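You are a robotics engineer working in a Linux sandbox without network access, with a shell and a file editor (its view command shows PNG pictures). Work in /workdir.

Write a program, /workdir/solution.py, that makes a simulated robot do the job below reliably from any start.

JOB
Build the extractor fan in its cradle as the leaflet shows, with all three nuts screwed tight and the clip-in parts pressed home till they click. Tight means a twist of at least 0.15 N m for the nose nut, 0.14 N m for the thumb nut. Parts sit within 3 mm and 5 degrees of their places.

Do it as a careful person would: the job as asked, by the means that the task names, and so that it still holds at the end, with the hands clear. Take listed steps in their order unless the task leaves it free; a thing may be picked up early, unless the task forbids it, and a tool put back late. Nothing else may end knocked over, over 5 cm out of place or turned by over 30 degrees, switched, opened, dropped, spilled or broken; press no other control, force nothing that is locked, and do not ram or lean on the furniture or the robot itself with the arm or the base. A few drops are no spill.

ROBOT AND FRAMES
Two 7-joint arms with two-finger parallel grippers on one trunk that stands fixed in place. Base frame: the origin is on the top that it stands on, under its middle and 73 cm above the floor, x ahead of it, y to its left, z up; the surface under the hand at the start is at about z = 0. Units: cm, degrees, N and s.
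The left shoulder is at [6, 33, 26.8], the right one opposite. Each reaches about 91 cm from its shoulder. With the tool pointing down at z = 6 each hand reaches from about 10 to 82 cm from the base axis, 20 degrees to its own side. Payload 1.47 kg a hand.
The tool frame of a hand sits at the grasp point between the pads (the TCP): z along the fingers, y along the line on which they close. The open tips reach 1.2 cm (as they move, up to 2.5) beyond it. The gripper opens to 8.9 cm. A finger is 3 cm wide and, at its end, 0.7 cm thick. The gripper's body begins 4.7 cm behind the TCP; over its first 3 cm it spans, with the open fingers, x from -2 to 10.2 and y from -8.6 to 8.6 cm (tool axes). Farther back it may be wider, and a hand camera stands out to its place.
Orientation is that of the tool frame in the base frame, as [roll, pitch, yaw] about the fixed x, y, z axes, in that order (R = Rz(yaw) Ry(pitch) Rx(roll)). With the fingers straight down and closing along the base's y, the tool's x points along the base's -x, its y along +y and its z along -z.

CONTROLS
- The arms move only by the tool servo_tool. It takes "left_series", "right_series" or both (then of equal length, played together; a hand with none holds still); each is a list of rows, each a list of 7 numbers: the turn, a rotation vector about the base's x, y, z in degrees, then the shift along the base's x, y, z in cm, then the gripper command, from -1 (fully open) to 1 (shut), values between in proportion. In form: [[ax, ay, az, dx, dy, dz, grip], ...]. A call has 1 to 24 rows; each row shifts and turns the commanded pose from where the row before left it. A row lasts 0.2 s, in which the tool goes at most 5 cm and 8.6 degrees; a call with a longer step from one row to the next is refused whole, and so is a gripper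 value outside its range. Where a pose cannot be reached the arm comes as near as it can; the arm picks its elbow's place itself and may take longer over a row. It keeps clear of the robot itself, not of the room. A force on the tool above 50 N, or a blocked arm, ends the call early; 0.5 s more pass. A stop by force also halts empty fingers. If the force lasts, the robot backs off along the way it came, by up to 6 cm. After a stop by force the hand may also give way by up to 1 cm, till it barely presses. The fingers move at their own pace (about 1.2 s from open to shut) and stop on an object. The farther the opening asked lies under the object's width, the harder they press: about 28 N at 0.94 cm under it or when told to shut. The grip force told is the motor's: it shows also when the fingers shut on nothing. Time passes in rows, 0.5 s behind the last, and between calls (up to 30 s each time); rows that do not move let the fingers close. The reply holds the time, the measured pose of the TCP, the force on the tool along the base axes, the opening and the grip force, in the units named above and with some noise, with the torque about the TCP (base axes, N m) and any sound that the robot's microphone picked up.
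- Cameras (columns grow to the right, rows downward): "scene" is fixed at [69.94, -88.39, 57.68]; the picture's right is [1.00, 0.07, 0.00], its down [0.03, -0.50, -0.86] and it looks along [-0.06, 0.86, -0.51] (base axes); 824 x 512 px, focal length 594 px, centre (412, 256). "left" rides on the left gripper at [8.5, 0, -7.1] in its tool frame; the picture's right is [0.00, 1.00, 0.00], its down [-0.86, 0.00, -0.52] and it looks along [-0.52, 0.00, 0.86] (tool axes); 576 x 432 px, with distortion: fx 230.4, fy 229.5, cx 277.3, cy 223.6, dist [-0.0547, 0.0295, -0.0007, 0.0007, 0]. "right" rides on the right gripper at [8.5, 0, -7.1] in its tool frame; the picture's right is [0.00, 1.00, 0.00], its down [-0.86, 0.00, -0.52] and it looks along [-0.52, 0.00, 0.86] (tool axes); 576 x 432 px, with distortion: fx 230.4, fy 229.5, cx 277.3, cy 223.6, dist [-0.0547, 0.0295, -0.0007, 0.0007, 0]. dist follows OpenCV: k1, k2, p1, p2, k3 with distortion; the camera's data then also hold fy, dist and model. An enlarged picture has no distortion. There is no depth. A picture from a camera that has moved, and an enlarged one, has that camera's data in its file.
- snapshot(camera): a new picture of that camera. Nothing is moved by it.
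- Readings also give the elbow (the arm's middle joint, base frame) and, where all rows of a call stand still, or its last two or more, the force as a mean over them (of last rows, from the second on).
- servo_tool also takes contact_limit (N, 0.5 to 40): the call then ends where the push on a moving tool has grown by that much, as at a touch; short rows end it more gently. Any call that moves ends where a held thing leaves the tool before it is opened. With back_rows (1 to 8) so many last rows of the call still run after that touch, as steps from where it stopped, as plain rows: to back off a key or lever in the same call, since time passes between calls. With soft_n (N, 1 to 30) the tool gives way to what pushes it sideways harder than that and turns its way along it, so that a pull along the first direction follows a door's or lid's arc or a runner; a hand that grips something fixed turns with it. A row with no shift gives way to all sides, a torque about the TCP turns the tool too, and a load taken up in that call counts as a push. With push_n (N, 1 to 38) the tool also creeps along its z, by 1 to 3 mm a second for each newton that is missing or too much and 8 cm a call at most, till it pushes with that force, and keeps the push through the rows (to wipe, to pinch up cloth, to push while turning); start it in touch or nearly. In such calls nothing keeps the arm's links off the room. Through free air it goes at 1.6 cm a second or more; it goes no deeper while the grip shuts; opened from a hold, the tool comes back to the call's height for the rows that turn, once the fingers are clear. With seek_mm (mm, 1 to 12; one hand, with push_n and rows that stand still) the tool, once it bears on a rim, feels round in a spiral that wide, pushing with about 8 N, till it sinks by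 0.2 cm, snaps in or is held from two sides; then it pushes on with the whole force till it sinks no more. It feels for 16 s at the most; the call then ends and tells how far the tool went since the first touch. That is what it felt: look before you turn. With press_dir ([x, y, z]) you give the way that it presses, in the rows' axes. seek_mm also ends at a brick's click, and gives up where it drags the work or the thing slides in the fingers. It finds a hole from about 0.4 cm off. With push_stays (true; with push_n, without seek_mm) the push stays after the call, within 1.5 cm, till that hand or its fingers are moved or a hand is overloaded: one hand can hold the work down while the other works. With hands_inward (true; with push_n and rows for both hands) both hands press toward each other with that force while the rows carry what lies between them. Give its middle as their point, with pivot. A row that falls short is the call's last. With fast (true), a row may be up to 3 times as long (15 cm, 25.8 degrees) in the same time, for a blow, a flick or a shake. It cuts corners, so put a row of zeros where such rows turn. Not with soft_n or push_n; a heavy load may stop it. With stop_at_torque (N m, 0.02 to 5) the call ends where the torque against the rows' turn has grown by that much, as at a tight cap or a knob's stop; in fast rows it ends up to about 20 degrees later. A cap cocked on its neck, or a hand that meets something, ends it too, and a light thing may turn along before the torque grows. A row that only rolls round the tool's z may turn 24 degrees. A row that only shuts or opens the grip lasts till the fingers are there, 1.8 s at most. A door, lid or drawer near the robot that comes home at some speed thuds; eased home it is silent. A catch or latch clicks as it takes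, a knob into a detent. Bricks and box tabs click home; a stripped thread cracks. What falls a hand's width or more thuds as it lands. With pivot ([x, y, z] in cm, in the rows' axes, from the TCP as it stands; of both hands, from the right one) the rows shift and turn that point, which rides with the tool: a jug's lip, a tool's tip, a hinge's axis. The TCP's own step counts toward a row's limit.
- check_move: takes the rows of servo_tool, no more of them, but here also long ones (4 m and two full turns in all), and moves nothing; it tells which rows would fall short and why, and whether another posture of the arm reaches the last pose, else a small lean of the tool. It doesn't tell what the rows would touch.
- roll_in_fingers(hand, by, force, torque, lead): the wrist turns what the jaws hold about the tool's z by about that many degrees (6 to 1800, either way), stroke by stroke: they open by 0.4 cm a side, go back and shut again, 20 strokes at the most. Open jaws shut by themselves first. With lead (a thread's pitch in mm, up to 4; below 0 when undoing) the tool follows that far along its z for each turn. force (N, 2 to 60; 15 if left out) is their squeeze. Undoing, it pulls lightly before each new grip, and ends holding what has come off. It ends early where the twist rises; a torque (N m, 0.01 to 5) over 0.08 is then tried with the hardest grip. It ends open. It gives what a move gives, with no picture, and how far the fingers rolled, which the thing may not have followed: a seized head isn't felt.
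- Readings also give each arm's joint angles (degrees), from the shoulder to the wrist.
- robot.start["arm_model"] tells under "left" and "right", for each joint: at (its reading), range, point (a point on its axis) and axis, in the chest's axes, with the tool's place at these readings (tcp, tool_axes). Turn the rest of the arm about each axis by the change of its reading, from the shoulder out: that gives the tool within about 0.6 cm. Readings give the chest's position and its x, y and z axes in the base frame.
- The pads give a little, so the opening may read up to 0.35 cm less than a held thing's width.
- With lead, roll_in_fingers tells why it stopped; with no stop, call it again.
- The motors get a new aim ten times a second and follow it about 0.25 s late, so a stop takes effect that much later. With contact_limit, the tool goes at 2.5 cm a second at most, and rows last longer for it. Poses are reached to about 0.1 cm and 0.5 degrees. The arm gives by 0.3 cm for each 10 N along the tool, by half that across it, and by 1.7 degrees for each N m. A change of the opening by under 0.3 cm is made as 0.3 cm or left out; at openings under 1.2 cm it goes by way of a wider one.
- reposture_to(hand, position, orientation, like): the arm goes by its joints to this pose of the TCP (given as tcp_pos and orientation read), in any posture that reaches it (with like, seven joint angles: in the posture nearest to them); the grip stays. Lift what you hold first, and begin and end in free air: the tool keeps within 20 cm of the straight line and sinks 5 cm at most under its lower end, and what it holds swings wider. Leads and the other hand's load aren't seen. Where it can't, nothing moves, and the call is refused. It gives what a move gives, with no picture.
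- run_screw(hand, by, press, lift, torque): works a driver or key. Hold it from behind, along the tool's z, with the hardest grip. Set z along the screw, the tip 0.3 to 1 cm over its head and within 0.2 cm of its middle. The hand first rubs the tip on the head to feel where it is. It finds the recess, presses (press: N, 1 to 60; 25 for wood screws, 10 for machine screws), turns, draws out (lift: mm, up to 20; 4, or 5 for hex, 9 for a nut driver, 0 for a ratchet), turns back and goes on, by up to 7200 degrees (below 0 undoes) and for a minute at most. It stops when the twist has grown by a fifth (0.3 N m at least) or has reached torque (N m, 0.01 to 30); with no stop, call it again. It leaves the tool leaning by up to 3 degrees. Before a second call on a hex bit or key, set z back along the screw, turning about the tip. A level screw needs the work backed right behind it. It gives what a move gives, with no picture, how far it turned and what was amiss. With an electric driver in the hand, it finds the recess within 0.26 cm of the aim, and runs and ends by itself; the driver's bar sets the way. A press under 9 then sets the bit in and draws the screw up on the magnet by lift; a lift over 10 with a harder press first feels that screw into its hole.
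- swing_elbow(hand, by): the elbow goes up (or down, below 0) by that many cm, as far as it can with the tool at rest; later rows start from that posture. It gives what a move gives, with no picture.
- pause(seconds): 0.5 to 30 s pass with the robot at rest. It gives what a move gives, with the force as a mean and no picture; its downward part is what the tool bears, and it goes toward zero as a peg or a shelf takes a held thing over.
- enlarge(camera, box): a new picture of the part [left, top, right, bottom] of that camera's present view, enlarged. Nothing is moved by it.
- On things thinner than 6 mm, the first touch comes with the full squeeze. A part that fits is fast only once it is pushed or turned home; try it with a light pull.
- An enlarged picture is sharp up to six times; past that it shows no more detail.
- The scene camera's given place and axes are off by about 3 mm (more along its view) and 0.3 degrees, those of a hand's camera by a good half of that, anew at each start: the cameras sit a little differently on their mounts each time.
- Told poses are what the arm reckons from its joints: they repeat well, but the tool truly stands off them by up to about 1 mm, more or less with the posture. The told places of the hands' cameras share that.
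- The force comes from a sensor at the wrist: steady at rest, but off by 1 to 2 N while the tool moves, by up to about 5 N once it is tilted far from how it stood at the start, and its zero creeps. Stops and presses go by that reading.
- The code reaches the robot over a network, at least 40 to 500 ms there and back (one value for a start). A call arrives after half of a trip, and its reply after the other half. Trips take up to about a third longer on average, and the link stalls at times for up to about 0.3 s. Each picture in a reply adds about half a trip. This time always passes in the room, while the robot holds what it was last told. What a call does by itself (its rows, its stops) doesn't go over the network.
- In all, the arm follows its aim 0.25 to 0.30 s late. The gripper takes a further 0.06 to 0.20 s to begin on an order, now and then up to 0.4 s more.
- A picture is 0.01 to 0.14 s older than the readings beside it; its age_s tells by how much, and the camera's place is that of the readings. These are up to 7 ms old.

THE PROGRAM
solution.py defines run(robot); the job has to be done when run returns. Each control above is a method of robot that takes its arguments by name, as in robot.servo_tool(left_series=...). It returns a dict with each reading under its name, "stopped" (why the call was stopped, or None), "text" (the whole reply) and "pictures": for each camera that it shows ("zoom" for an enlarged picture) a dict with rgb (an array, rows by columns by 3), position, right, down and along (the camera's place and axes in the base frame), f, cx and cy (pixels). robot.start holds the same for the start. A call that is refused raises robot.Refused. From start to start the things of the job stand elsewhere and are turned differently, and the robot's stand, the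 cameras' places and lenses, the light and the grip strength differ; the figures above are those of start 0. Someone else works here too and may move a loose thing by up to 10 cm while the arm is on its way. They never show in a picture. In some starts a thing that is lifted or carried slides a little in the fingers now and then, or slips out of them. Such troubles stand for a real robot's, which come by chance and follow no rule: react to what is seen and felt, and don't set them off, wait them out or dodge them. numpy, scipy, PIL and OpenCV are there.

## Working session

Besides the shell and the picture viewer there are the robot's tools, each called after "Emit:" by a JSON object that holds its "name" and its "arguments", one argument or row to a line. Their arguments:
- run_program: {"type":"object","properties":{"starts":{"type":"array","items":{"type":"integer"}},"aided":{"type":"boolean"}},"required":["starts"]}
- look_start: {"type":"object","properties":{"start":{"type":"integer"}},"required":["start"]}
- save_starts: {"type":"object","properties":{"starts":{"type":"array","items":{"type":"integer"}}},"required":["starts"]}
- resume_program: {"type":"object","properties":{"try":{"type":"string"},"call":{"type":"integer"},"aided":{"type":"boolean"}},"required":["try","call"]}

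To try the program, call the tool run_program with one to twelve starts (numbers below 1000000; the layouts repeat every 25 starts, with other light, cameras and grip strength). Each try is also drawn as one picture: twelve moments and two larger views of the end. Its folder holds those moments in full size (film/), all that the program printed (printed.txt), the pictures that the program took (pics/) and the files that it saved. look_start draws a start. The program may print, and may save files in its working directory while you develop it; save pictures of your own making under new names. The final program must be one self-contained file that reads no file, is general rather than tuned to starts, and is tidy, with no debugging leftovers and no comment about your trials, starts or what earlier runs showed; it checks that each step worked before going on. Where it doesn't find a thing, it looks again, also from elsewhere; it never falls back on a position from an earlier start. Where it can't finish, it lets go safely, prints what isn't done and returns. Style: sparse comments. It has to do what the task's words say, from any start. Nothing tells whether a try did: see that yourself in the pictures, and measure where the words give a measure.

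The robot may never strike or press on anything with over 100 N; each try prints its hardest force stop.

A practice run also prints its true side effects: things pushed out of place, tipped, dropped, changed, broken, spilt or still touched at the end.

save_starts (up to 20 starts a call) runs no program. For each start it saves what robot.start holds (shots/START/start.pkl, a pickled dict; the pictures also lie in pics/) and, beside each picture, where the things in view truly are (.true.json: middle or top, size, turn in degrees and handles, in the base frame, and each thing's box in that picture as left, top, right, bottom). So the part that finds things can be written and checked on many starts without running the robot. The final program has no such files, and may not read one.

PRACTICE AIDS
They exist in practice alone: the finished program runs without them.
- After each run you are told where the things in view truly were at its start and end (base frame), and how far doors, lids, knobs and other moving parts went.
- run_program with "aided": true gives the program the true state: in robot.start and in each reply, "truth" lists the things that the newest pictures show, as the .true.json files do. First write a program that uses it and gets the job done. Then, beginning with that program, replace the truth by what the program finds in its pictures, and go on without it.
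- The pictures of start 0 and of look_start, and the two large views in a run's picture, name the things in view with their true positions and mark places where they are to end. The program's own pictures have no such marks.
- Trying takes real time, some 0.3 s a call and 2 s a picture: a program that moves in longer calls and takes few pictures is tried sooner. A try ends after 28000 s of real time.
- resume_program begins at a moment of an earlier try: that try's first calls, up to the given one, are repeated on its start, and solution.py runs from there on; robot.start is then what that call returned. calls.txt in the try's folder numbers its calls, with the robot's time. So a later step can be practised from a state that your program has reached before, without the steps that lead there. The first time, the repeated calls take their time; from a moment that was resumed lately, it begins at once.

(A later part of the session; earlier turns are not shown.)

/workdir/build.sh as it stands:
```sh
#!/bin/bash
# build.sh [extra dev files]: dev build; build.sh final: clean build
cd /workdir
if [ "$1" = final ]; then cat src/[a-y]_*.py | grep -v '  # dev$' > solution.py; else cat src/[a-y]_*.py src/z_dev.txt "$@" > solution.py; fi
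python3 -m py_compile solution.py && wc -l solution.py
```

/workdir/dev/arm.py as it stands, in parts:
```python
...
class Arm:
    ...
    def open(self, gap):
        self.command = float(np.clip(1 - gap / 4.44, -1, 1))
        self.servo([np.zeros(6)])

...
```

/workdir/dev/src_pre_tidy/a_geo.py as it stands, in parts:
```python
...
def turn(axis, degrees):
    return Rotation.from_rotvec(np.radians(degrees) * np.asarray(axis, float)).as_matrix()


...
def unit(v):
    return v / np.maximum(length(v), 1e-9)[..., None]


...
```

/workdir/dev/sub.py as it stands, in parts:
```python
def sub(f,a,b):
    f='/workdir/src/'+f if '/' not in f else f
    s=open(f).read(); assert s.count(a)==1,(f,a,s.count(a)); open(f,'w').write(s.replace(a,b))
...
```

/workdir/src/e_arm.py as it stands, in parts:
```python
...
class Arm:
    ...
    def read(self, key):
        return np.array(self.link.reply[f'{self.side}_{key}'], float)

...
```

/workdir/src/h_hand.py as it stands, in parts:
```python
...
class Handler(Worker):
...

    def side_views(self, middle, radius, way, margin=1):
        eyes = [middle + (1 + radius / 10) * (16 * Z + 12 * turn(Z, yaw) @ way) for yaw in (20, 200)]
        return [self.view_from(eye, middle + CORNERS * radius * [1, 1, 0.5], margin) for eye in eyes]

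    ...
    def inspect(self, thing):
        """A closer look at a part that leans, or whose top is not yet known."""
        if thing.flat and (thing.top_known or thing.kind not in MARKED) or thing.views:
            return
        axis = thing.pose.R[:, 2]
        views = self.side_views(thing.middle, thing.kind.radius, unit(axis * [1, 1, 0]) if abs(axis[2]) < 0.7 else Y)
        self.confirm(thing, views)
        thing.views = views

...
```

```bash
cd /workdir && cp -r src dev/src_before3v && python3 - <<'E'
exec(open('/workdir/dev/sub.py').read())
sub('h_hand.py','''    def side_views(self, middle, radius, way, margin=1):
        eyes = [middle + (1 + radius / 10) * (16 * Z + 12 * turn(Z, yaw) @ way) for yaw in (20, 200)]''','''    def side_views(self, middle, radius, way, margin=1, sides=3):
        yaws = range(20, 360, 360 // sides)
        eyes = [middle + (1 + radius / 10) * (16 * Z + 12 * turn(Z, yaw) @ way) for yaw in yaws]''')
sub('h_hand.py','''        views = self.side_views(thing.middle, thing.kind.radius, unit(axis * [1, 1, 0]) if abs(axis[2]) < 0.7 else Y)
''','''        way = unit(axis * [1, 1, 0]) if abs(axis[2]) < 0.7 else Y
        views = self.side_views(thing.middle, thing.kind.radius, way, sides=2 if thing.last_seen is None else 3)
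''')
E
cat dev/sub.py; grep -n "side_views" -A2 src/h_hand.py | head -40; ./build.sh; cat dev/drop.txt; cat src/z_dev.txt
```

```text
def sub(f,a,b):
    f='/workdir/src/'+f if '/' not in f else f
    s=open(f).read(); assert s.count(a)==1,(f,a,s.count(a)); open(f,'w').write(s.replace(a,b))
def cut(f,a,b,new):
    """replace from the start of a up to the start of b (b None: end of file)"""
    f='/workdir/src/'+f if '/' not in f else f
    s=open(f).read(); assert s.count(a)==1,(f,a,s.count(a)); i=s.index(a); j=s.index(b,i+1) if b else len(s)
    open(f,'w').write(s[:i]+new+s[j:])
10:    def side_views(self, middle, radius, way, margin=1, sides=3):
11-        yaws = range(20, 360, 360 // sides)
12-        eyes = [middle + (1 + radius / 10) * (16 * Z + 12 * turn(Z, yaw) @ way) for yaw in yaws]
--
28:                        close = self.side_views(pose(thing.kind.middle), thing.kind.radius + 2, Y)
29-                        pose, score = bench.search(thing, close, on_fan)
30-                if score > max(thing.least_score, thing.score):
--
52:                views = self.side_views(self.bench.housing.pose([-2.5, 0, 2]), 9, turn(Z, turned) @ [0, 0.6, 0], 4)
53-                self.locate(views, on_fan=True)
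54-            if missing(most):
--
99:        views = self.side_views(thing.middle, thing.kind.radius, way, sides=2 if thing.last_seen is None else 3)
100-        self.confirm(thing, views)
101-        thing.views = views
2120 solution.py


# ---- dev: practice of the recovery; the program itself lets go of a carried part
import random, traceback
RNG = random.Random(int(time.time() * 1000))
STEP, DROPPED = [None], set()
_swing = Arm.swing
def _drop_swing(self, pose, q, splits=3):
    if self.held and splits == 3 and STEP[0] not in DROPPED and RNG.random() < CFG.get('p', {}).get(self.held.kind.name, CFG.get('p0', 0.3)):
        DROPPED.add(STEP[0])
        k = RNG.uniform(0.15, 1.0); j = self.read('joint angles'); mid = j + k * (q - j)
        if not _swing(self, self.forward(mid)[0], mid, 2): return False
        note('DROP', self.held.kind.name, 'at', round(k, 2), np.round(self.carried(self.held.kind.middle), 1))
        self.set_gap(self.grasp.width + 1.5); self.link.call('pause', seconds=0.5); self.set_gap(0)
        self.link.reply['stopped'] = 'held thing (let go for practice)'
        return False
    return _swing(self, pose, q, splits)
Arm.swing = _drop_swing
def _build_on(self):
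    while self.todo:
        checkpoint(self); STEP[0] = SEATS.index(self.todo[0])
        try: persist(self.next_step, CFG.get('tries', 6))
        except Trouble as e:
            note('GAVE UP', self.todo[0].kind.name, e); print('GAVE UP', STEP[0], self.todo[0].kind.name, e)
            kind = self.todo.pop(0).kind
            if kind in (COVER, FRAME, MOTOR): raise
            if kind is IMPELLER: self.todo.pop(0)
            lost = [t for t in self.bench.things if t.kind is kind and t.loose]
            t = min(lost, key=lambda t: (t.pose is not None, t.last_seen is None))
            t.loose, t.score = False, 1
            t.pose = t.pose or Pose([0, 200, 0])
_Builder.build_on = _build_on


# ---- dev hooks
import pickle, time, sys, os, json
np.set_printoptions(precision=2, suppress=True, linewidth=170)
CFG = json.load(open('/workdir/dev/cfg.json')) if os.path.exists('/workdir/dev/cfg.json') else {}
import warnings; warnings.filterwarnings('ignore', 'Gimbal')
def show(p): return f"{np.round(p.p,2)} {np.round(Rotation.from_matrix(p.R).as_euler('xyz',degrees=True),1)}"
LOG = open('log.txt', 'w'); CALLS = [0]; KEPT = [0]
def note(*a, level=1):
    if level <= 1: print(*a, file=LOG, flush=True)
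def note_call(name, arguments, reply, heard):
    CALLS[0] += 1
    s = reply.get('stopped')
    if s and name != 'enlarge' and 'as much as was asked' not in s and 'amount asked' not in s: note('    stopped:', name, s[:130])
    if heard: note('   ', heard)
def held_step(a, b, tool):
    g = a.local(tool([0, 0, 1.8]))
    return f"{np.round((b(g)-a(g))@tool.R,2)} {np.round(np.degrees(turn_between(a.R,b.R))@tool.R,1)}"
def keep(view, what, kind, pose, others=Blocks()):
    im = view.image.astype(np.uint8)[:, :, ::-1].copy()
    P, N, d, _, w = view.edges(kind.shape, pose, 0.08, others)
    for p, ww in zip(view.project(P), w):
        cv2.circle(im, (int(round(p[0]*16)), int(round(p[1]*16))), 20, (0, 255, 0) if ww > 0.4 else (0, 0, 255), -1, cv2.LINE_AA, 4)
    KEPT[0] += 1; cv2.imwrite(f'k{KEPT[0]:03d}_{what}_{kind.name.split()[-1]}.jpg', im, [1, 80])
    LOG.write(f'  [k{KEPT[0]}]\n') if CFG.get('marks') else 0
def pack(v): return dict(rgb=v.image.astype(np.uint8), position=v.cam.p, right=v.cam.R[:,0], down=v.cam.R[:,1], along=v.cam.R[:,2], f=v.f[0], fy=v.f[1], cx=v.centre[0]+.5, cy=v.centre[1]+.5, hand=(v.hand.mid, v.hand.half, v.hand.axes))
def checkpoint(b):
    P = lambda p: p and (p.p, p.R)
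    B = lambda k: (k.mid, k.half, k.axes)
    start = b.link.robot.start
    state = dict(n=SEATS.index(b.todo[0]), calls=CALLS[0], housing=P(b.bench.housing.pose), clutter=B(b.bench.clutter),
                 things=[(P(t.pose), t.loose, t.top_known) for t in b.bench.things],
                 arms=[(a.offset, P(a.skew), a.command) for a in b.arms],
                 start=FIRST[0] or {k: v for k, v in start.items()})
    pickle.dump(state, open(f"ck{state['n']:02d}.pkl", 'wb'))
    note(f"== step {state['n']} {b.todo[0].kind.name} call {CALLS[0]} t={b.link.reply['time_s']:.0f}")
    if state['n'] >= CFG.get('stop', 99): raise Trouble('dev stop')
FIRST = [None]
_Builder = Builder
def Builder(robot):
    return _Builder(robot) if robot.start['time_s'] < 1 else robot
def resumed(b):
    if isinstance(b, _Builder):
        if 'only' in CFG: b.todo = [SEATS[i] for i in CFG['only']]
        return b
    robot = b; state = pickle.load(open(CFG['resume'], 'rb'))
    class Proxy:
        start = state['start']
        def __getattr__(self, k): return getattr(robot, k)
    b = _Builder(Proxy()); FIRST[0] = state['start']; CALLS[0] = state['calls']
    b.link.reply = {**state['start'], **robot.start}
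    b.link.call('pause', seconds=0.5)
    b.bench.housing.pose = Pose(*state['housing']); b.bench.mat.pose = b.bench.housing.pose * MAT_UNDER_HOUSING
    b.bench.clutter = Blocks(*state['clutter'])
    for t, (p, loose, top) in zip(b.bench.things, state['things']): t.pose, t.loose, t.top_known, t.score = p and Pose(*p), loose, top, float(bool(p))
    for a, (o, s, c) in zip(b.arms, state['arms']): a.offset, a.skew, a.command = o, Pose(*s), c
    for a in b.arms: a.mind(b.bench.clutter)
    b.planner = Planner(b.bench, b.arms); b.todo = [SEATS[i] for i in CFG.get('only', range(len(SEATS))) if i >= state['n']]
    return b
def true_state(reply, thing):
    T = [t for t in reply.get('truth') or [] if length(np.array(t['centre']) - thing.middle) < 2.5 and thing.kind.name.split()[-1] in t['name']]
    return ' '.join(f"TRUE {t['centre']} yaw {t['yaw']} tilt {t['tilt']}" for t in sorted(T, key=lambda t: length(np.array(t['centre']) - thing.middle))[:1])
```

```bash
cd /workdir && cat src/g_plan.py; nproc
```

```text
# ---------------------------------------------------------------- grasps and places

class Grasp:
    """hold: the tool's pose in the part's frame. slack: how far each jaw stands off the part before and after.
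    skew: the jaws meet the part's corners, so that it may turn in them and prove narrower."""

    def __init__(self, hold, width, slack=0.5, skew=False):
        self.hold, self.width, self.slack, self.skew = hold, width, slack, skew

    @property
    def opening(self):
        return self.width + 2 * self.slack


def grasp_at(tip, y, z, width, skew=False):
    return Grasp(Pose(tip - z * tip_reach(width), np.c_[np.cross(y, z), y, z]), width, skew=skew)


def closings(kind, up):
    """The handles, each with a nearly level direction for the jaws and its width that way."""
    steepest = 0.72 if kind in LONG else 0.5
    for handle, axes in kind.handles:
        ways = [sign * EYE[i] for i in axes for sign in (1, -1)]
        if kind.round:
            level = unit(np.cross(up + 1e-6 * X, Z))
            ways = [way for way in ways if way[2]] + [turn(Z, a) @ level for a in range(0, 360, 20)]
        yield from ((handle, way, 2 * handle.half[0] @ way ** 2) for way in ways if abs(way @ up) < steepest)


def fitting_grasps(kind):
    narrowest = min(width for _, _, width in closings(kind, Z))
    return [grasp_at(handle.mid[0] * [1, 1, 0] + kind.tips * Z, y, -Z, width) for handle, y, width in closings(kind, Z)
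            if width < narrowest + 1 and (kind is FRAME or not handle.mid[0, 1])]


@lru_cache(None)
def moving_grasps(kind, up, new_up):
    """Grasps that take a part lying with one side up and can put it down with another side up, the best first."""
    ups, found = unit(np.array([up, new_up])), []
    floors = (kind.body.corners @ ups.T).min(0) + 0.17
    for handle, y, width in closings(kind, ups[0]):
        a = X if abs(y[2]) > 0.5 else Z
        b = np.cross(y, a)
        ha, hb = handle.half[0] @ a ** 2, 0.4 if kind.round and a is Z else handle.half[0] @ b ** 2
        u, v = np.mgrid[-0.9:0.91:0.2, -0.9:0.91:0.2].reshape(2, -1, 1)
        face = handle.mid[0] + u * ha * a + v * hb * b
        for tilt in range(-55, 56, 5):
            z = turn(y, tilt) @ unit((ups[0] @ y) * y - ups[0])
            x = np.cross(y, z)
            if (ups @ x).min() < -0.6 or (ups @ z).max() > -0.55 or abs(ups[1] @ y) > 0.3:
                continue
            edge = np.abs(ups @ x) * 1.55 + np.abs(ups @ y) * (width / 2 + 1.2)
            for shift, back in product((0, -0.5, 0.5, -1, 1, -1.5, 1.5, -1.9, 1.9), (0, 0.3, 0.7)):
                start = handle.mid[0] + shift * x
                depth = min(((ups @ start - edge - floors) / -(ups @ z)).min(), ((face - start) @ z).max(), 1.2) - back
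                pad = (np.abs((face - start) @ x) < 1.5) & ((face - start) @ z < depth)
                area = pad.mean() * 4 * ha * hb
                grasp = grasp_at(start + depth * z, y, z, width)
                if area > min(0.5, 2 * ha * hb) and \
                        (kind.radius < 4 or PALM.at(grasp.hold).clearance(kind.body) > 0.05):
                    lean = sum(angle(z, -way) for way in ups) + 15 * max(0, -(ups @ x).min())
                    off_middle = 12 * abs(shift) + 10 * abs(handle.mid[0, 1]) * (kind is SLAT)
                    found.append((lean + 40 / min(area, 4) + off_middle + 10 * back + 3 * width, grasp))
    return [grasp for _, grasp in sorted(found, key=lambda f: f[0])]


def skew_grasps(kind, up):
    """Grasps with level jaws, whichever way the part is turned, and the side that is up when it is put down."""
    level, yaws, shifts = unit(np.cross(up, X + Y + Z)), range(0, 360, 15), (0, 0.6, -0.6, 1.2, -1.2)
    if kind in LONG:
        level, yaws, shifts = unit(np.cross(up, Y)), (0, 180) if abs(up[1]) < 0.8 else (), (0, 2, -2, 4, -4, 5.5, -5.5)
        up = np.cross(Y, level)
    corners, grasps = kind.body.corners - kind.middle, []
    for depth, tilt, shift, yaw in product((1, 0.25), (0, 15, -15), shifts, yaws):
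        y = turn(up, yaw) @ level
        z, width = turn(y, tilt) @ -up, np.ptp(corners @ y)
        tip = kind.middle + (depth * ((corners @ up).min() + abs(tilt) / 36) + 0.3) * up + shift * np.cross(up, y)
        if width < 6.5:
            grasps.append(grasp_at(tip, y, z, width, skew=True))
    return grasps, up


def rest_side(kind, up):
    """The side that is up when the part has settled from this lean."""
    if kind.round and abs(up[2]) < 0.7:
        return unit(up * [1, 1, 0])
    return np.where(np.abs(up) == np.abs(up).max(), np.sign(up), 0)


def key(v):
    return tuple(np.round(v, 2) + 0.0)


def some(options):
    """The first few, and then a sample of the rest."""
    return chain(islice(options, 4), islice(options, 0, 64, 8))


class Planner:
    def __init__(self, bench, arms):
        self.bench, self.arms = bench, arms
        self.margin, self.failed = 0.2, []
        self.taken = FINISHED_FAN.at(bench.housing.pose)

    def scene(self, *without):
        return self.bench.obstacles(*without) + self.bench.bodies(*without).grown(self.margin)

    def hover(self, arm, tool):
        """A pose behind this one, from which the part can be looked at and approached."""
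        poses = (tool.shifted(-back * tool.R[:, 2]) for back in (7, 5, 3.5))
        return next((pose for pose in poses if arm.solve(pose) is not None), None)

    def workable(self, arm, kind, pose, grasp, scene, slacks=(0.6, 0.3)):
        """The grasp with as much slack as there is room for, or None where the arm cannot hold the part so."""
        tool = pose * grasp.hold
        if length(tool([0, 0, -24.5]) - arm.shoulder) > 73 or PALM.at(tool).clearance(scene) < 0.5:
            return None
        for slack in slacks:
            jaws = fingers(grasp.width + 2 * slack)
            if (jaws + fingers(grasp.width)).at(tool).clearance(scene) > 0.05 and \
                    (jaws + PALM).at(grasp.hold).clearance(kind.body) > 0.05:
                q = arm.solve(tool)
                if q is not None and self.hover(arm, tool) and arm.forearm(q).clearance(scene) > 1:
                    return Grasp(grasp.hold, grasp.width, slack, grasp.skew)
                return None
        return None

    def seatings(self, arm, thing, seat, grasp):
        """The turns about its axis at which this arm can put the part on its seat, the handiest first."""
        scene, place, found = self.bench.obstacles(thing), self.bench.base(seat).pose * seat.pose, []
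        for yaw in range(0, 360, 30 if seat.kind.round else seat.kind.spin):
            turned = Pose(R=turn(Z, yaw))
            if self.workable(arm, seat.kind, place * turned, grasp, scene, [0.25]):
                found.append((abs(arm.solve(place * turned * grasp.hold)[6]), turned))
        return [turned for _, turned in sorted(found, key=lambda f: f[0])]

    def picks(self, kind, pose, grasps, scene):
        arms = sorted(self.arms, key=lambda arm: length(pose.p - arm.shoulder))
        for slack, grasp, arm in product((0.6, 0.3), grasps, arms):
            if (roomy := self.workable(arm, kind, pose, grasp, scene, [slack])) and \
                    all(length((pose * grasp.hold).step_to(tool)) > 0.45 for tool in self.failed):
                yield arm, roomy

    def onward(self, thing, pose, seat, scene):
        """Picks that bring the part nearer its seat, each with the side that is then up; None for the seat itself."""
        kind, up = thing.kind, pose.R[2]
        if up[2] > 0.997:
            for arm, grasp in self.picks(kind, pose, fitting_grasps(kind), scene):
                if self.seatings(arm, thing, seat, grasp):
                    yield arm, grasp, None
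        else:
            # A long part on its side is too long to be taken by its ends, so it is stood on one of them first.
            sides = [Y, -Y, X, -X] if up[2] < -0.5 else [Y, -Y] if kind in LONG and abs(up[0]) > 0.7 else [Z]
            # A finger is too wide to turn a squat part all the way, so that is put down leaning and settles by itself.
            for lean, side in product((0, 15, 24) if kind in SQUAT else (0,), sides):
                side = turn(unit(np.cross(side, up)), min(lean, angle(side, up))) @ side
                grasps = moving_grasps(kind, key(up), key(side))[:150]
                yield from ((arm, grasp, side) for arm, grasp in self.picks(kind, pose, grasps, scene))

    def spots(self, thing):
        """Bare places on the mat, the roomy and near ones first."""
        bench, size = self.bench, 2.5 if thing.kind in (MOTOR, *LONG) else thing.kind.radius
        grid = bench.mat.pose(np.mgrid[-14:14.1:1.0, -40:40.1:1.0, 0:1].reshape(3, -1).T)
        others = bench.bodies(thing) + self.taken
        room = np.minimum(others.distance(grid).min(1), others.distance(grid + 5.8 * Z).min(1)) - size
        room[length(grid - next((t.middle for t in bench.things if t.kind is FRAME and t.pose), 0)) < 9] = -9
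        cost = 0.12 * length(grid - thing.middle) + 0.15 * np.abs(grid[:, 0] - 48) - np.minimum(room, 7)
        cost[(room < 0.5 - 0.3 * size) | (bench.off_mat(grid).max(1) > -min(size + 1.5, 8.5))] = np.inf
        for _ in range(25):
            i = cost.argmin()
            if cost[i] == np.inf:
                return
            yield grid[i]
            cost[length(grid - grid[i]) < 5] = np.inf

    def places(self, arm, thing, grasp, side):
        """Poses on the mat, with that side up, at which this arm can put the part down."""
        kind, scene = thing.kind, self.scene(thing) + self.taken
        bodies = self.bench.bodies(thing) + self.taken
        level = turn(unit(np.cross(side + 1e-6 * X, Z)), angle(side, Z))
        now = Pose(R=thing.pose.R @ level.T).yaw
        for spot in self.spots(thing):
            for yaw in sorted(range(-180, 180, 30), key=abs):
                pose = self.bench.lowered(kind, centred(kind, spot, turn(Z, now + yaw) @ level))
                body = kind.body.at(pose)
                if self.bench.off_mat(body.corners).max() < -0.3 and body.clearance(bodies) > 1 and \
                        self.workable(arm, kind, pose, grasp, scene, [0.6]):
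                    yield pose

    def relocations(self, thing, scene):
        kind, up = thing.kind, thing.pose.R[2]
        flat = rest_side(kind, up)
        for grasps, side in ((moving_grasps(kind, key(up), key(flat)), flat), skew_grasps(kind, up)):
            yield from ((arm, grasp, side) for arm, grasp in self.picks(kind, thing.pose, grasps, scene))

    def hemmed_in(self, thing):
        """Whether the finished fan would keep the hands from this part."""
        near = thing.body.clearance(self.taken, 12) < 12
        return near and not any(self.relocations(thing, self.scene(thing) + self.taken))

    def aside(self, thing, away_from):
        for arm, grasp, side in islice(self.relocations(thing, self.scene(thing)), 4):
            for place in self.places(arm, thing, grasp, side):
                if thing.kind.body.at(place).clearance(away_from, 9) > 7:
                    return thing, arm, grasp, place
        return None

    def advance(self, thing, pose, seat, scene):
        """(arm, grasp, place) for a move from this pose to the seat, or to a place from which the part gets on."""
        for arm, grasp, side in some(self.onward(thing, pose, seat, scene)):
            if side is None:
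                return arm, grasp, None
            for place in islice(self.places(arm, thing, grasp, side), 40):
                if any(self.onward(thing, self.bench.levelled(thing.kind, place, 35) or place, seat, scene)):
                    return arm, grasp, place
        return None

    def next_move(self, thing, seat):
        """(part, arm, grasp, place); a place of None is the seat. The part may be a neighbour that is in the way."""
        for margin in (0.25, 0.05):
            self.margin = margin
            scene = self.scene(thing)
            if move := self.advance(thing, thing.pose, seat, scene):
                return thing, *move
            for arm, grasp, side in some(self.relocations(thing, scene)):
                for place in islice(self.places(arm, thing, grasp, side), 60):
                    if self.advance(thing, self.bench.levelled(thing.kind, place, 46) or place, seat, scene):
                        return thing, arm, grasp, place
            gaps = {t: t.body.clearance(thing.body, 6) for t in self.bench.things
                    if t.loose and t.pose and t is not thing}
            near = sorted((t for t in gaps if gaps[t] < 6), key=gaps.get)
            for group in [[t] for t in near[:3]] + [near]:
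                if any(self.relocations(thing, self.scene(thing, *group))):
                    for other in group:
                        if move := self.aside(other, thing.body):
                            return move
        return None

    def pushers(self, thing, way, far):
        """Arms, and poses from which their shut fingers can push the part that far along the way."""
        scene, body, jaws = self.scene(thing), thing.body, fingers(0)
        floor = max(body.corners[:, 2].min(), self.bench.ground(thing.middle, 6))
        level = np.c_[np.cross(Z, way), way, -Z]
        leans = [EYE] + [turn(turn(Z, yaw) @ way, lean) for lean in (7, 15, 25, 35) for yaw in range(0, 360, 90)]
        for lean, across, spin in product(leans, (0, 0.5, -0.5, 1, -1), range(0, 360, 90)):
            tool = Pose(R=lean @ level @ turn(Z, spin))
            tips = thing.middle + across * level[:, 0] - (thing.kind.radius + 2.5) * way
            tool.p = np.r_[(tips - tool([0, 0, tip_reach(0)]))[:2], floor + 0.25 - jaws.at(tool).corners[:, 2].min()]
            while (room := jaws.at(tool).clearance(body)) > 0.6 and (thing.middle - tool.p) @ way > 0:
                tool = tool.shifted((room - 0.5) * way)
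            path = [tool.shifted(k * way) for k in np.linspace(0, far + 0.5, 5)] + [tool.shifted(-4 * tool.R[:, 2])]
            if jaws.at(tool.shifted(1.3 * way)).clearance(body) < -0.4 and \
                    all(jaws.at(p).clearance(scene) > 0.05 and PALM.at(p).clearance(scene + body) > 0.5 for p in path):
                yield from ((arm, tool) for arm in self.arms if all(arm.solve(p) is not None for p in path)
                            and arm.forearm(arm.solve(tool)).clearance(scene) > 1)

    def shove(self, thing):
        """(arm, tool, shift) that pushes a part out to where the jaws get round it."""
        bench, kind, up = self.bench, thing.kind, thing.pose.R[2]
        scene, bodies = self.scene(thing), bench.bodies(thing) + bench.clutter + bench.mat.body
        along = thing.pose.R[:, 1 if abs(up[1]) < 0.7 else 0] if kind in LONG else bench.mat.pose.R[:, 0]
        along = unit(along * [1, 1, 0])
        grasps = moving_grasps(kind, key(up), key(rest_side(kind, up))) + skew_grasps(kind, up)[0]
        room, beyond = min(thing.body.clearance(bodies), 0) - 0.3, bench.off_mat(thing.middle)
        for far, yaw in product((4, 7, 10, 13, 17), (90, 270, 0, 180, 20, 340, 160, 200, 45, 135, 225, 315)):
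            way = turn(Z, yaw) @ along
            if (bench.off_mat(thing.middle + far * way) < np.maximum(beyond + 0.5, 0)).all() and \
                    all(thing.body.at(Pose(k * way)).clearance(bodies) > room for k in range(1, far + 1)) and \
                    any(self.picks(kind, thing.pose.shifted((far - 1) * way), grasps[::len(grasps) // 150 + 1], scene)):
                for arm, tool in self.pushers(thing, way, far):
                    return arm, tool, (far + 0.5) * way
        return None
2
```

```bash
cd /workdir && (time python3 dev/t9.py) 2>&1 | tail -30 & cd /workdir && (time timeout 500 python3 dev/t32.py) 2>&1 | tail -60; wait
```

```text
start13: impel r14 l0 | nose  l0 l0 | timer r0 r55 r0 | capac r15SKEW r35 r0 | termi r0 l35 l0 | thumb l0 r0 | slat l9 l35 l35 l0 | slat l35 r35 l0
start14: nose  r0 l0 | timer r0 r55 r0 | thumb l0 r0
start15: timer r17 r55 r0 | capac r0* l35 l0 | termi r0 r35 r0 | thumb l0 r0
start16: nose  l0 l0 | timer r0 r55 r0 | capac r0 r35 r0 | thumb l0 r0
start17: termi r0 r35 r0 | thumb l0 r0
start18: motor l0 l35 l0 | nose  r0 l0 | timer r0 r55 r0 | thumb l0 r0 | slat l35 r35 l0
start19: impel r16 l0 | timer r14 l55 l0 | capac r0 r35 r0 | termi r0 r35 r0 | thumb l0 r0 | slat l0* | slat l35 l35 l0
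start20: nose  l5 l0 | timer r0 r55 l0 | capac r0 r35 r0 | termi r5* l35 l0 (5s) | thumb l0 r0 | pilot r0 r10 r0 r0 | slat l0 l0 | slat l35 r35 l0
start21: nose  l0 l0 | timer r0 r55 r0 | capac r0 r35 r0 | termi r0* | thumb l0 r0 | pilot r0* | slat l10 l0 (5s) | slat l35 r35 r0
start22: motor l0 l0 | nose  r22 l0 (4s) | timer r[pilot lens]0 r0 r55 r0 (12s) | capac r0 r35 l0 | thumb l0 r0 | slat l0* | slat l35 l35 l0
start23: timer r0 r55 r0 | capac r0 l35 l0 | termi r0 r35 l0 | thumb l0 r0 | pilot r10 r0
start24: nose  l11 l0 | timer r0 r55 r0 | capac r0 r35 r0 | termi r0 r35 r0 | thumb l0 r0 | slat l10 l0 | slat l35 l35 l0

real	0m52.250s
user	0m48.909s
sys	0m1.074s
048_start16 ck12 994 slat OK  0.69 d=1.1 [60.32 -1.69 14.07] [ 177.    -5.9 -151. ] 63s
048_start16 ck12 999 slat OK  0.82 d=0.1 [60.85 -1.74 11.41] [ 0.2 -1.4 27.5] 36s
048_start16 ck12 1035 slat OK  0.75 d=0.4 [60.6  -1.88 11.5 ] [-0.2 42.  27. ] 42s
048_start16 ck12 1109 slat OK  0.71 d=1.1 [60.32 -1.7  14.01] [ 177.4   -6.3 -151. ] 35s
048_start16 ck16 1414 slat OK  0.86 d=0.1 [61.82 -1.17 11.61] [-0.1 -0.5 21.5] 17s
048_start16 ck16 1580 slat OK  0.91 d=0.1 [61.93 -1.22 11.43] [-0.1 -1.3 18. ] 20s
048_start0 ck14 2130 slat OK  0.89 d=0.0 [ 46.6  -17.11   7.37] [77.3 16.5 58.8] 38s
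048_start0 ck14 2170 slat MISS 0.39 d=11.4 [52.46 -8.39 11.29] [  0.1   7.5 179.6] 42s
048_start0 ck10 1432 thumb nut OK  0.71 d=0.4 [63.5  -5.85 11.36] [-5.3 -2.6  1.3] 10s
048_start0 ck10 1466 thumb nut OK  0.75 d=0.1 [62.96 -5.87 11.53] [-2.6  5.8 -0. ] 11s
048_start14 ck9 1241 thumb nut ABSENT 0.36 d=None [ 39.28 -10.77  12.78] [121.4  11.6  93.8] 9s
048_start0 ck14 2126 slat OK  0.87 d=0.1 [ 46.63 -17.14   7.37] [77.6 16.9 61.1] 36s
048_start0 ck14 2140 slat MISS 0.94 d=47.7 [62.3  27.45  1.17] [ 0.  -0.   0.1] 1s
048_start14 ck8 857 front frame MISS 0.26 d=2.8 [ 49.76 -23.8   10.07] [178.5  64.8 -86.2] 26s
048_start14 ck8 862 front frame MISS 0.27 d=5.9 [ 48.35 -13.63  11.07] [41.1 -2.9  6.6] 13s
048_start14 ck8 866 front frame OK  0.26 d=0.8 [ 48.63 -17.02   6.71] [  7.1 -40.8  89.8] 27s
048_start14 ck8 893 front frame MISS 0.31 d=12.9 [55.26 -8.07  6.8 ] [-0.2  2.  -0. ] 15s

real	3m41.165s
user	6m25.809s
sys	0m1.616s
```

```bash
cd /workdir && cat dev/t32.py; (time timeout 550 python3 dev/t25.py) 2>&1 | tail -40
```

```text
exec(open('/workdir/dev/t25.py').read().split("\nif __name__")[0])
def case(run,ck,kind,lo,hi,true,fan=True,seen=None):
    b=from_ck(f'{run}/ck{ck:02d}.pkl'); 
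    ts=[t for t in b.bench.things if t.kind is kind and t.loose]
    t=min(ts,key=lambda t:(t.pose is not None,-t.middle[0]*(1 if run=='048_start0' else -1) if t.pose else 0)); t.forget(); t.last_seen=np.array(seen or true or [55,0,15],float)
    V=views_of(run,b,lo,hi); t0=time.time(); p,s=b.bench.search(t,V,fan)
    d=p and true and round(float(length(p(kind.middle)-true)),1)
    return f'{run} ck{ck} {lo} {kind.name} {"ABSENT" if not true else "OK " if d is not None and d<1.5 else "MISS"} {s:.2f} d={d} {p and show(p)} {time.time()-t0:.0f}s'
S=[60.8,-1.8,12.3]
CASES=[('048_start16',12,SLAT,994,996,S),('048_start16',12,SLAT,999,1002,S),('048_start16',12,SLAT,1035,1037,S),('048_start16',12,SLAT,1109,1111,S),
 ('048_start16',16,SLAT,1414,1416,[61.9,-1.2,12.3]),('048_start16',16,SLAT,1580,1582,[61.9,-1.2,12.3]),
 ('048_start0',14,SLAT,2130,2132,[47.3,-17.5,7.5]),('048_start0',14,SLAT,2170,2172,[47.3,-17.5,7.5]),
 ('048_start0',10,THUMB_NUT,1432,1434,[63.1,-5.8,12.4]),('048_start0',10,THUMB_NUT,1466,1468,[63.1,-5.8,12.4]),
 ('048_start14',9,THUMB_NUT,1241,1243,None),
 ('048_start0',14,SLAT,2126,2128,[47.3,-17.5,7.5],False),('048_start0',14,SLAT,2140,2163,[47.3,-17.5,7.5],False),
 *[('048_start14',8,FRAME,lo,hi,[48.9,-19.2,8.5],fan) for lo,hi,fan in ((857,860,False),(862,864,True),(866,891,False),(893,895,True))]]
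def go(i): return case(*CASES[i])
if __name__=='__main__':
    from multiprocessing import Pool
    cv2.setNumThreads(1)
    idx=[i for i,c in enumerate(CASES) if len(sys.argv)<2 or sys.argv[1] in c[2].name]
    with Pool(2) as p:
        for r in p.imap(go,idx): print(r,flush=True)
on fan front frame 2 0.88 [55.98 -9.75 10.08] [ -2.8 -20.   -0.9] [55.2 -9.6 12.1] 16s
on fan front frame 2 0.93 [55.86 -9.87 10.21] [  2.9  19.8 178.8] [55.1 -9.7 12.3] 14s
on fan front frame 2 0.87 [55.99 -9.74 10.07] [ -2.7 -20.   -0.9] [55.2 -9.6 12.1] 12s
absent front frame 2 0.03 [ 56.2  -24.41   1.01] [ -2.6   3.3 -93.2] [ 56.3 -24.5   3.2] 26s
absent front frame 12 0.16 [63.53 -5.15 10.21] [-178.1   64.9 -177.9] [65.5 -5.1  9.3] 24s
absent front frame 16 0.0 [ 54.67 -14.71   9.01] [  89.1  -22.4 -109.7] [ 52.6 -14.    9. ] 21s
cradle front frame 2 0.96 [ 49.86 -25.16   4.32] [ -0.1 -22.6 104.7] [ 50.1 -26.    6.4] 22s
cradle front frame 11 0.73 [ 49.85 -25.18   4.27] [ -0.2 -22.7 104.6] [ 50.1 -26.    6.3] 25s
absent fan front frame 2 0.29 [ 48.61 -20.39   5.53] [40.6  0.6 12.9] [ 49.  -21.8   7.2] 13s
043_start38 1
seated [55.2 -7.5  9.3] front frame 2 0.66 [55.39 -7.74  7.67] [-1.3  0.4 -0. ] [55.4 -7.7  9.9] 15s
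seated [44.6 -7.5  8.9] wiring cover 2 0.87 [44.66 -7.42  7.31] [-0.9  2.2  0.5] [44.7 -7.4  9.1] 1s
seated [55.2 -7.5 11.6] slat 2 0.79 [55.3  -7.69 11.84] [   0.9    1.2 -179.8] [55.3 -7.7 12.6] 43s
seated [60.2 -7.6 11.6] slat 2 0.6 [60.87 -8.32 12.54] [   2.2   32.1 -179.4] [60.4 -8.3 13.2] 33s
seated [57.7 -7.5 11.6] slat 2 0.81 [57.73 -8.17 11.92] [  1.4   1.6 179.8] [57.7 -8.1 12.7] 1s
seated [52.7 -7.5 11.6] slat 2 0.83 [52.85 -7.68 11.69] [   0.5    0.4 -180. ] [52.8 -7.7 12.5] 2s
absent slat 2 0.34 [49.39 -3.11  7.69] [87.5 -7.  90.5] [50.2 -3.1  7.7] 35s
044_start61 2
seated [55.2 -7.5  9.2] front frame 2 0.73 [55.23 -7.61  7.17] [-0.6  0.2  0.1] [55.2 -7.6  9.4] 15s
seated [44.6 -7.6  8.9] wiring cover 2 0.77 [45.05 -7.68  7.93] [ 0.2 -1.   0.2] [45.  -7.7  9.7] 23s
absent slat 2 0.72 [49.44 -7.67 10.24] [  -1.    -4.7 -179.9] [49.5 -7.7 11. ] 44s
044_start60 1
absent front frame 2 0.32 [ 45.54 -20.19   9.71] [-12.2 -26.4  79.6] [ 44.9 -21.1  11.6] 12s
absent wiring cover 2 0.58 [ 39.39 -12.61   7.56] [-0.4  1.1  0.1] [ 39.4 -12.6   9.4] 29s
absent slat 2 0.76 [ 38.22 -23.53  15.69] [-126.4  -39.7  -65.7] [ 38.9 -23.5  15.3] 31s

real	7m39.904s
user	7m45.191s
sys	0m2.427s
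```

```bash
cd /workdir && cat dev/t25.py; ls runs/050_start101 | head -5; sed -n 1064,1085p runs/050_start101/calls.txt | cut -c1-160
```

```text
exec(open("/workdir/dev/vw2.py").read().split("\nif __name__")[0])
import time, warnings; warnings.simplefilter('ignore')
def nums_of(run): return sorted(int(f.split('/')[-1].split('_')[0]) for f in glob.glob(f'/workdir/runs/{run}/pics/*_zoom.png'))
def fan_pairs(run,b,skip=20):
    """consecutive pictures whose cameras are ~33 cm over the housing, looking at it"""
    N=nums_of(run)[skip:]; out=[]; c=b.bench.housing.pose([-2.5,0,2])
    ok=[]
    for n in N:
        d=json.load(open(f'/workdir/runs/{run}/pics/{n:03d}_zoom.json')); ok.append(abs(d['position'][2]-c[2]-30.4)<0.7)
    return [(N[i],N[i+1]) for i in range(len(N)-1) if ok[i] and ok[i+1]]
def show_search(tag,b,t,V,fan):
    t0=time.time(); p,s=b.bench.search(t,V,fan); print(tag,t.kind.name,len(V),round(s,2),p and show(p),p and np.round(p(t.kind.middle),1),f'{time.time()-t0:.0f}s',flush=True)
if __name__=='__main__':
    b=from_ck('044_start68/ck08.pkl'); t=thing_of(b,FRAME); t.forget(); run='045_start68'
    for lo,hi in fan_pairs(run,b,0)[:3]: show_search('on fan',b,t,views_of(run,b,lo,hi),True)
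    show_search('absent',b,t,views_of(run,b,617,619),False); show_search('absent',b,t,views_of(run,b,631,655),False)
    N=nums_of(run); show_search('absent',b,t,views_of(run,b,N[N.index(663)],N[N.index(663)+15]),False)
    run='044_start68'; calls=[int(l.split()[0]) for l in open(f'/workdir/runs/{run}/calls.txt') if 'enlarge' in l]; N=nums_of(run)
    for lo,hi in ((562,564),(570,592)): show_search('cradle',b,t,views_of(run,b,N[calls.index(lo)],N[[i for i,c in enumerate(calls) if c<=hi][-1]]),False)
    show_search('absent fan',b,t,views_of(run,b,*fan_pairs(run,b)[0]),True)
    for run,ck in (('043_start38',16),('044_start61',10),('044_start60',7)):
        b=from_ck(f'{run}/ck{ck:02d}.pkl'); P=fan_pairs(run,b); print(run,len(P))
        if not P: continue
        V=views_of(run,b,*P[0])
        for t in b.bench.things:
            if t.kind in LARGE and (not t.loose or t.kind is not SLAT or t is thing_of(b,SLAT)):
                old=t.pose; t.forget(); show_search(('absent' if t.loose else f'seated {np.round(t.last_seen,1)}'),b,t,V,True); t.pose=old
[ctx4] batches run in parallel (~2.3 s real per sim s). dev/lg.py PREFIX [starts] = digest of logs. cfg key only=[seat indexes]. Hand-over dropped: flat slat is stood on end, then regrasped.
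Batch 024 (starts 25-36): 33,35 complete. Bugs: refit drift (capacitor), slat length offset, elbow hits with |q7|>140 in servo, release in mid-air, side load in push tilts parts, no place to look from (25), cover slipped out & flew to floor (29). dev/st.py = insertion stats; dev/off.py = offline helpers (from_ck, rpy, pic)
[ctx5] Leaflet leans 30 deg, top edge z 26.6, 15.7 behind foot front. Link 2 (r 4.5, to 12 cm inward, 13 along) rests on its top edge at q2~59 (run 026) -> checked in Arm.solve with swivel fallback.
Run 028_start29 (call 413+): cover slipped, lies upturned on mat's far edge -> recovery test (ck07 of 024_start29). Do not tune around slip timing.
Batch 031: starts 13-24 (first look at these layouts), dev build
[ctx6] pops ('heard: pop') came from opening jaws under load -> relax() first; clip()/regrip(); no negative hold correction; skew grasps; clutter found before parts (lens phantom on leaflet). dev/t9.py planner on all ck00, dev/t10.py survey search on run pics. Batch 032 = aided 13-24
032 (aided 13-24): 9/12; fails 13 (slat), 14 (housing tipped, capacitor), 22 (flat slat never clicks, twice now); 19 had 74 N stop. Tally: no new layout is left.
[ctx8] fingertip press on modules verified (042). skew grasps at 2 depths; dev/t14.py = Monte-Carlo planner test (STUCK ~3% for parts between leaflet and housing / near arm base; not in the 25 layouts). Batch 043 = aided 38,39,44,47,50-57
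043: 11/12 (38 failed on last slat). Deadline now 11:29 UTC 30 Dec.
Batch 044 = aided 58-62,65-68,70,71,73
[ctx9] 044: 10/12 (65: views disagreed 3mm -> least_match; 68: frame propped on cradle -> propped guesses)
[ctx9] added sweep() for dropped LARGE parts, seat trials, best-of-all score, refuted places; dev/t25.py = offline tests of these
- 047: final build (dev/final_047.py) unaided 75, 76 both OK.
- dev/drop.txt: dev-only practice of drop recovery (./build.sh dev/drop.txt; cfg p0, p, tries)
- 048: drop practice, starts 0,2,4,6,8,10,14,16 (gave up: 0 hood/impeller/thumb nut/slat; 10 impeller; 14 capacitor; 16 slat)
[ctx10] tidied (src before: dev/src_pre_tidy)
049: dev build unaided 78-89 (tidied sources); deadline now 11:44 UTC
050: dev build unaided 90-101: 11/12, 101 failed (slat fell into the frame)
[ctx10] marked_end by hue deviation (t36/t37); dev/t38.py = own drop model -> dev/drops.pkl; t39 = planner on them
calls.txt
ck00.pkl
ck01.pkl
ck02.pkl
ck03.pkl
1064 1938.3 s enlarge
1065 1939.5 s servo_tool
1066 1943.5 s reposture_to
1067 1943.8 s enlarge
1068 1946.6 s servo_tool
1069 1948.4 s servo_tool
1070 1949.8 s servo_tool
1071 1952.3 s servo_tool
1072 1954.0 s servo_tool
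1073 1957.5 s reposture_to
1074 1958.5 s servo_tool
1075 1960.0 s servo_tool
1076 1961.8 s servo_tool
1077 1965.0 s reposture_to
1078 1968.4 s reposture_to
1079 1968.7 s enlarge
1080 1971.0 s reposture_to
1081 1971.3 s enlarge
1082 1991.2 s reposture_to
1083 1991.5 s enlarge
1084 1994.0 s reposture_to
1085 1997.3 s reposture_to
```

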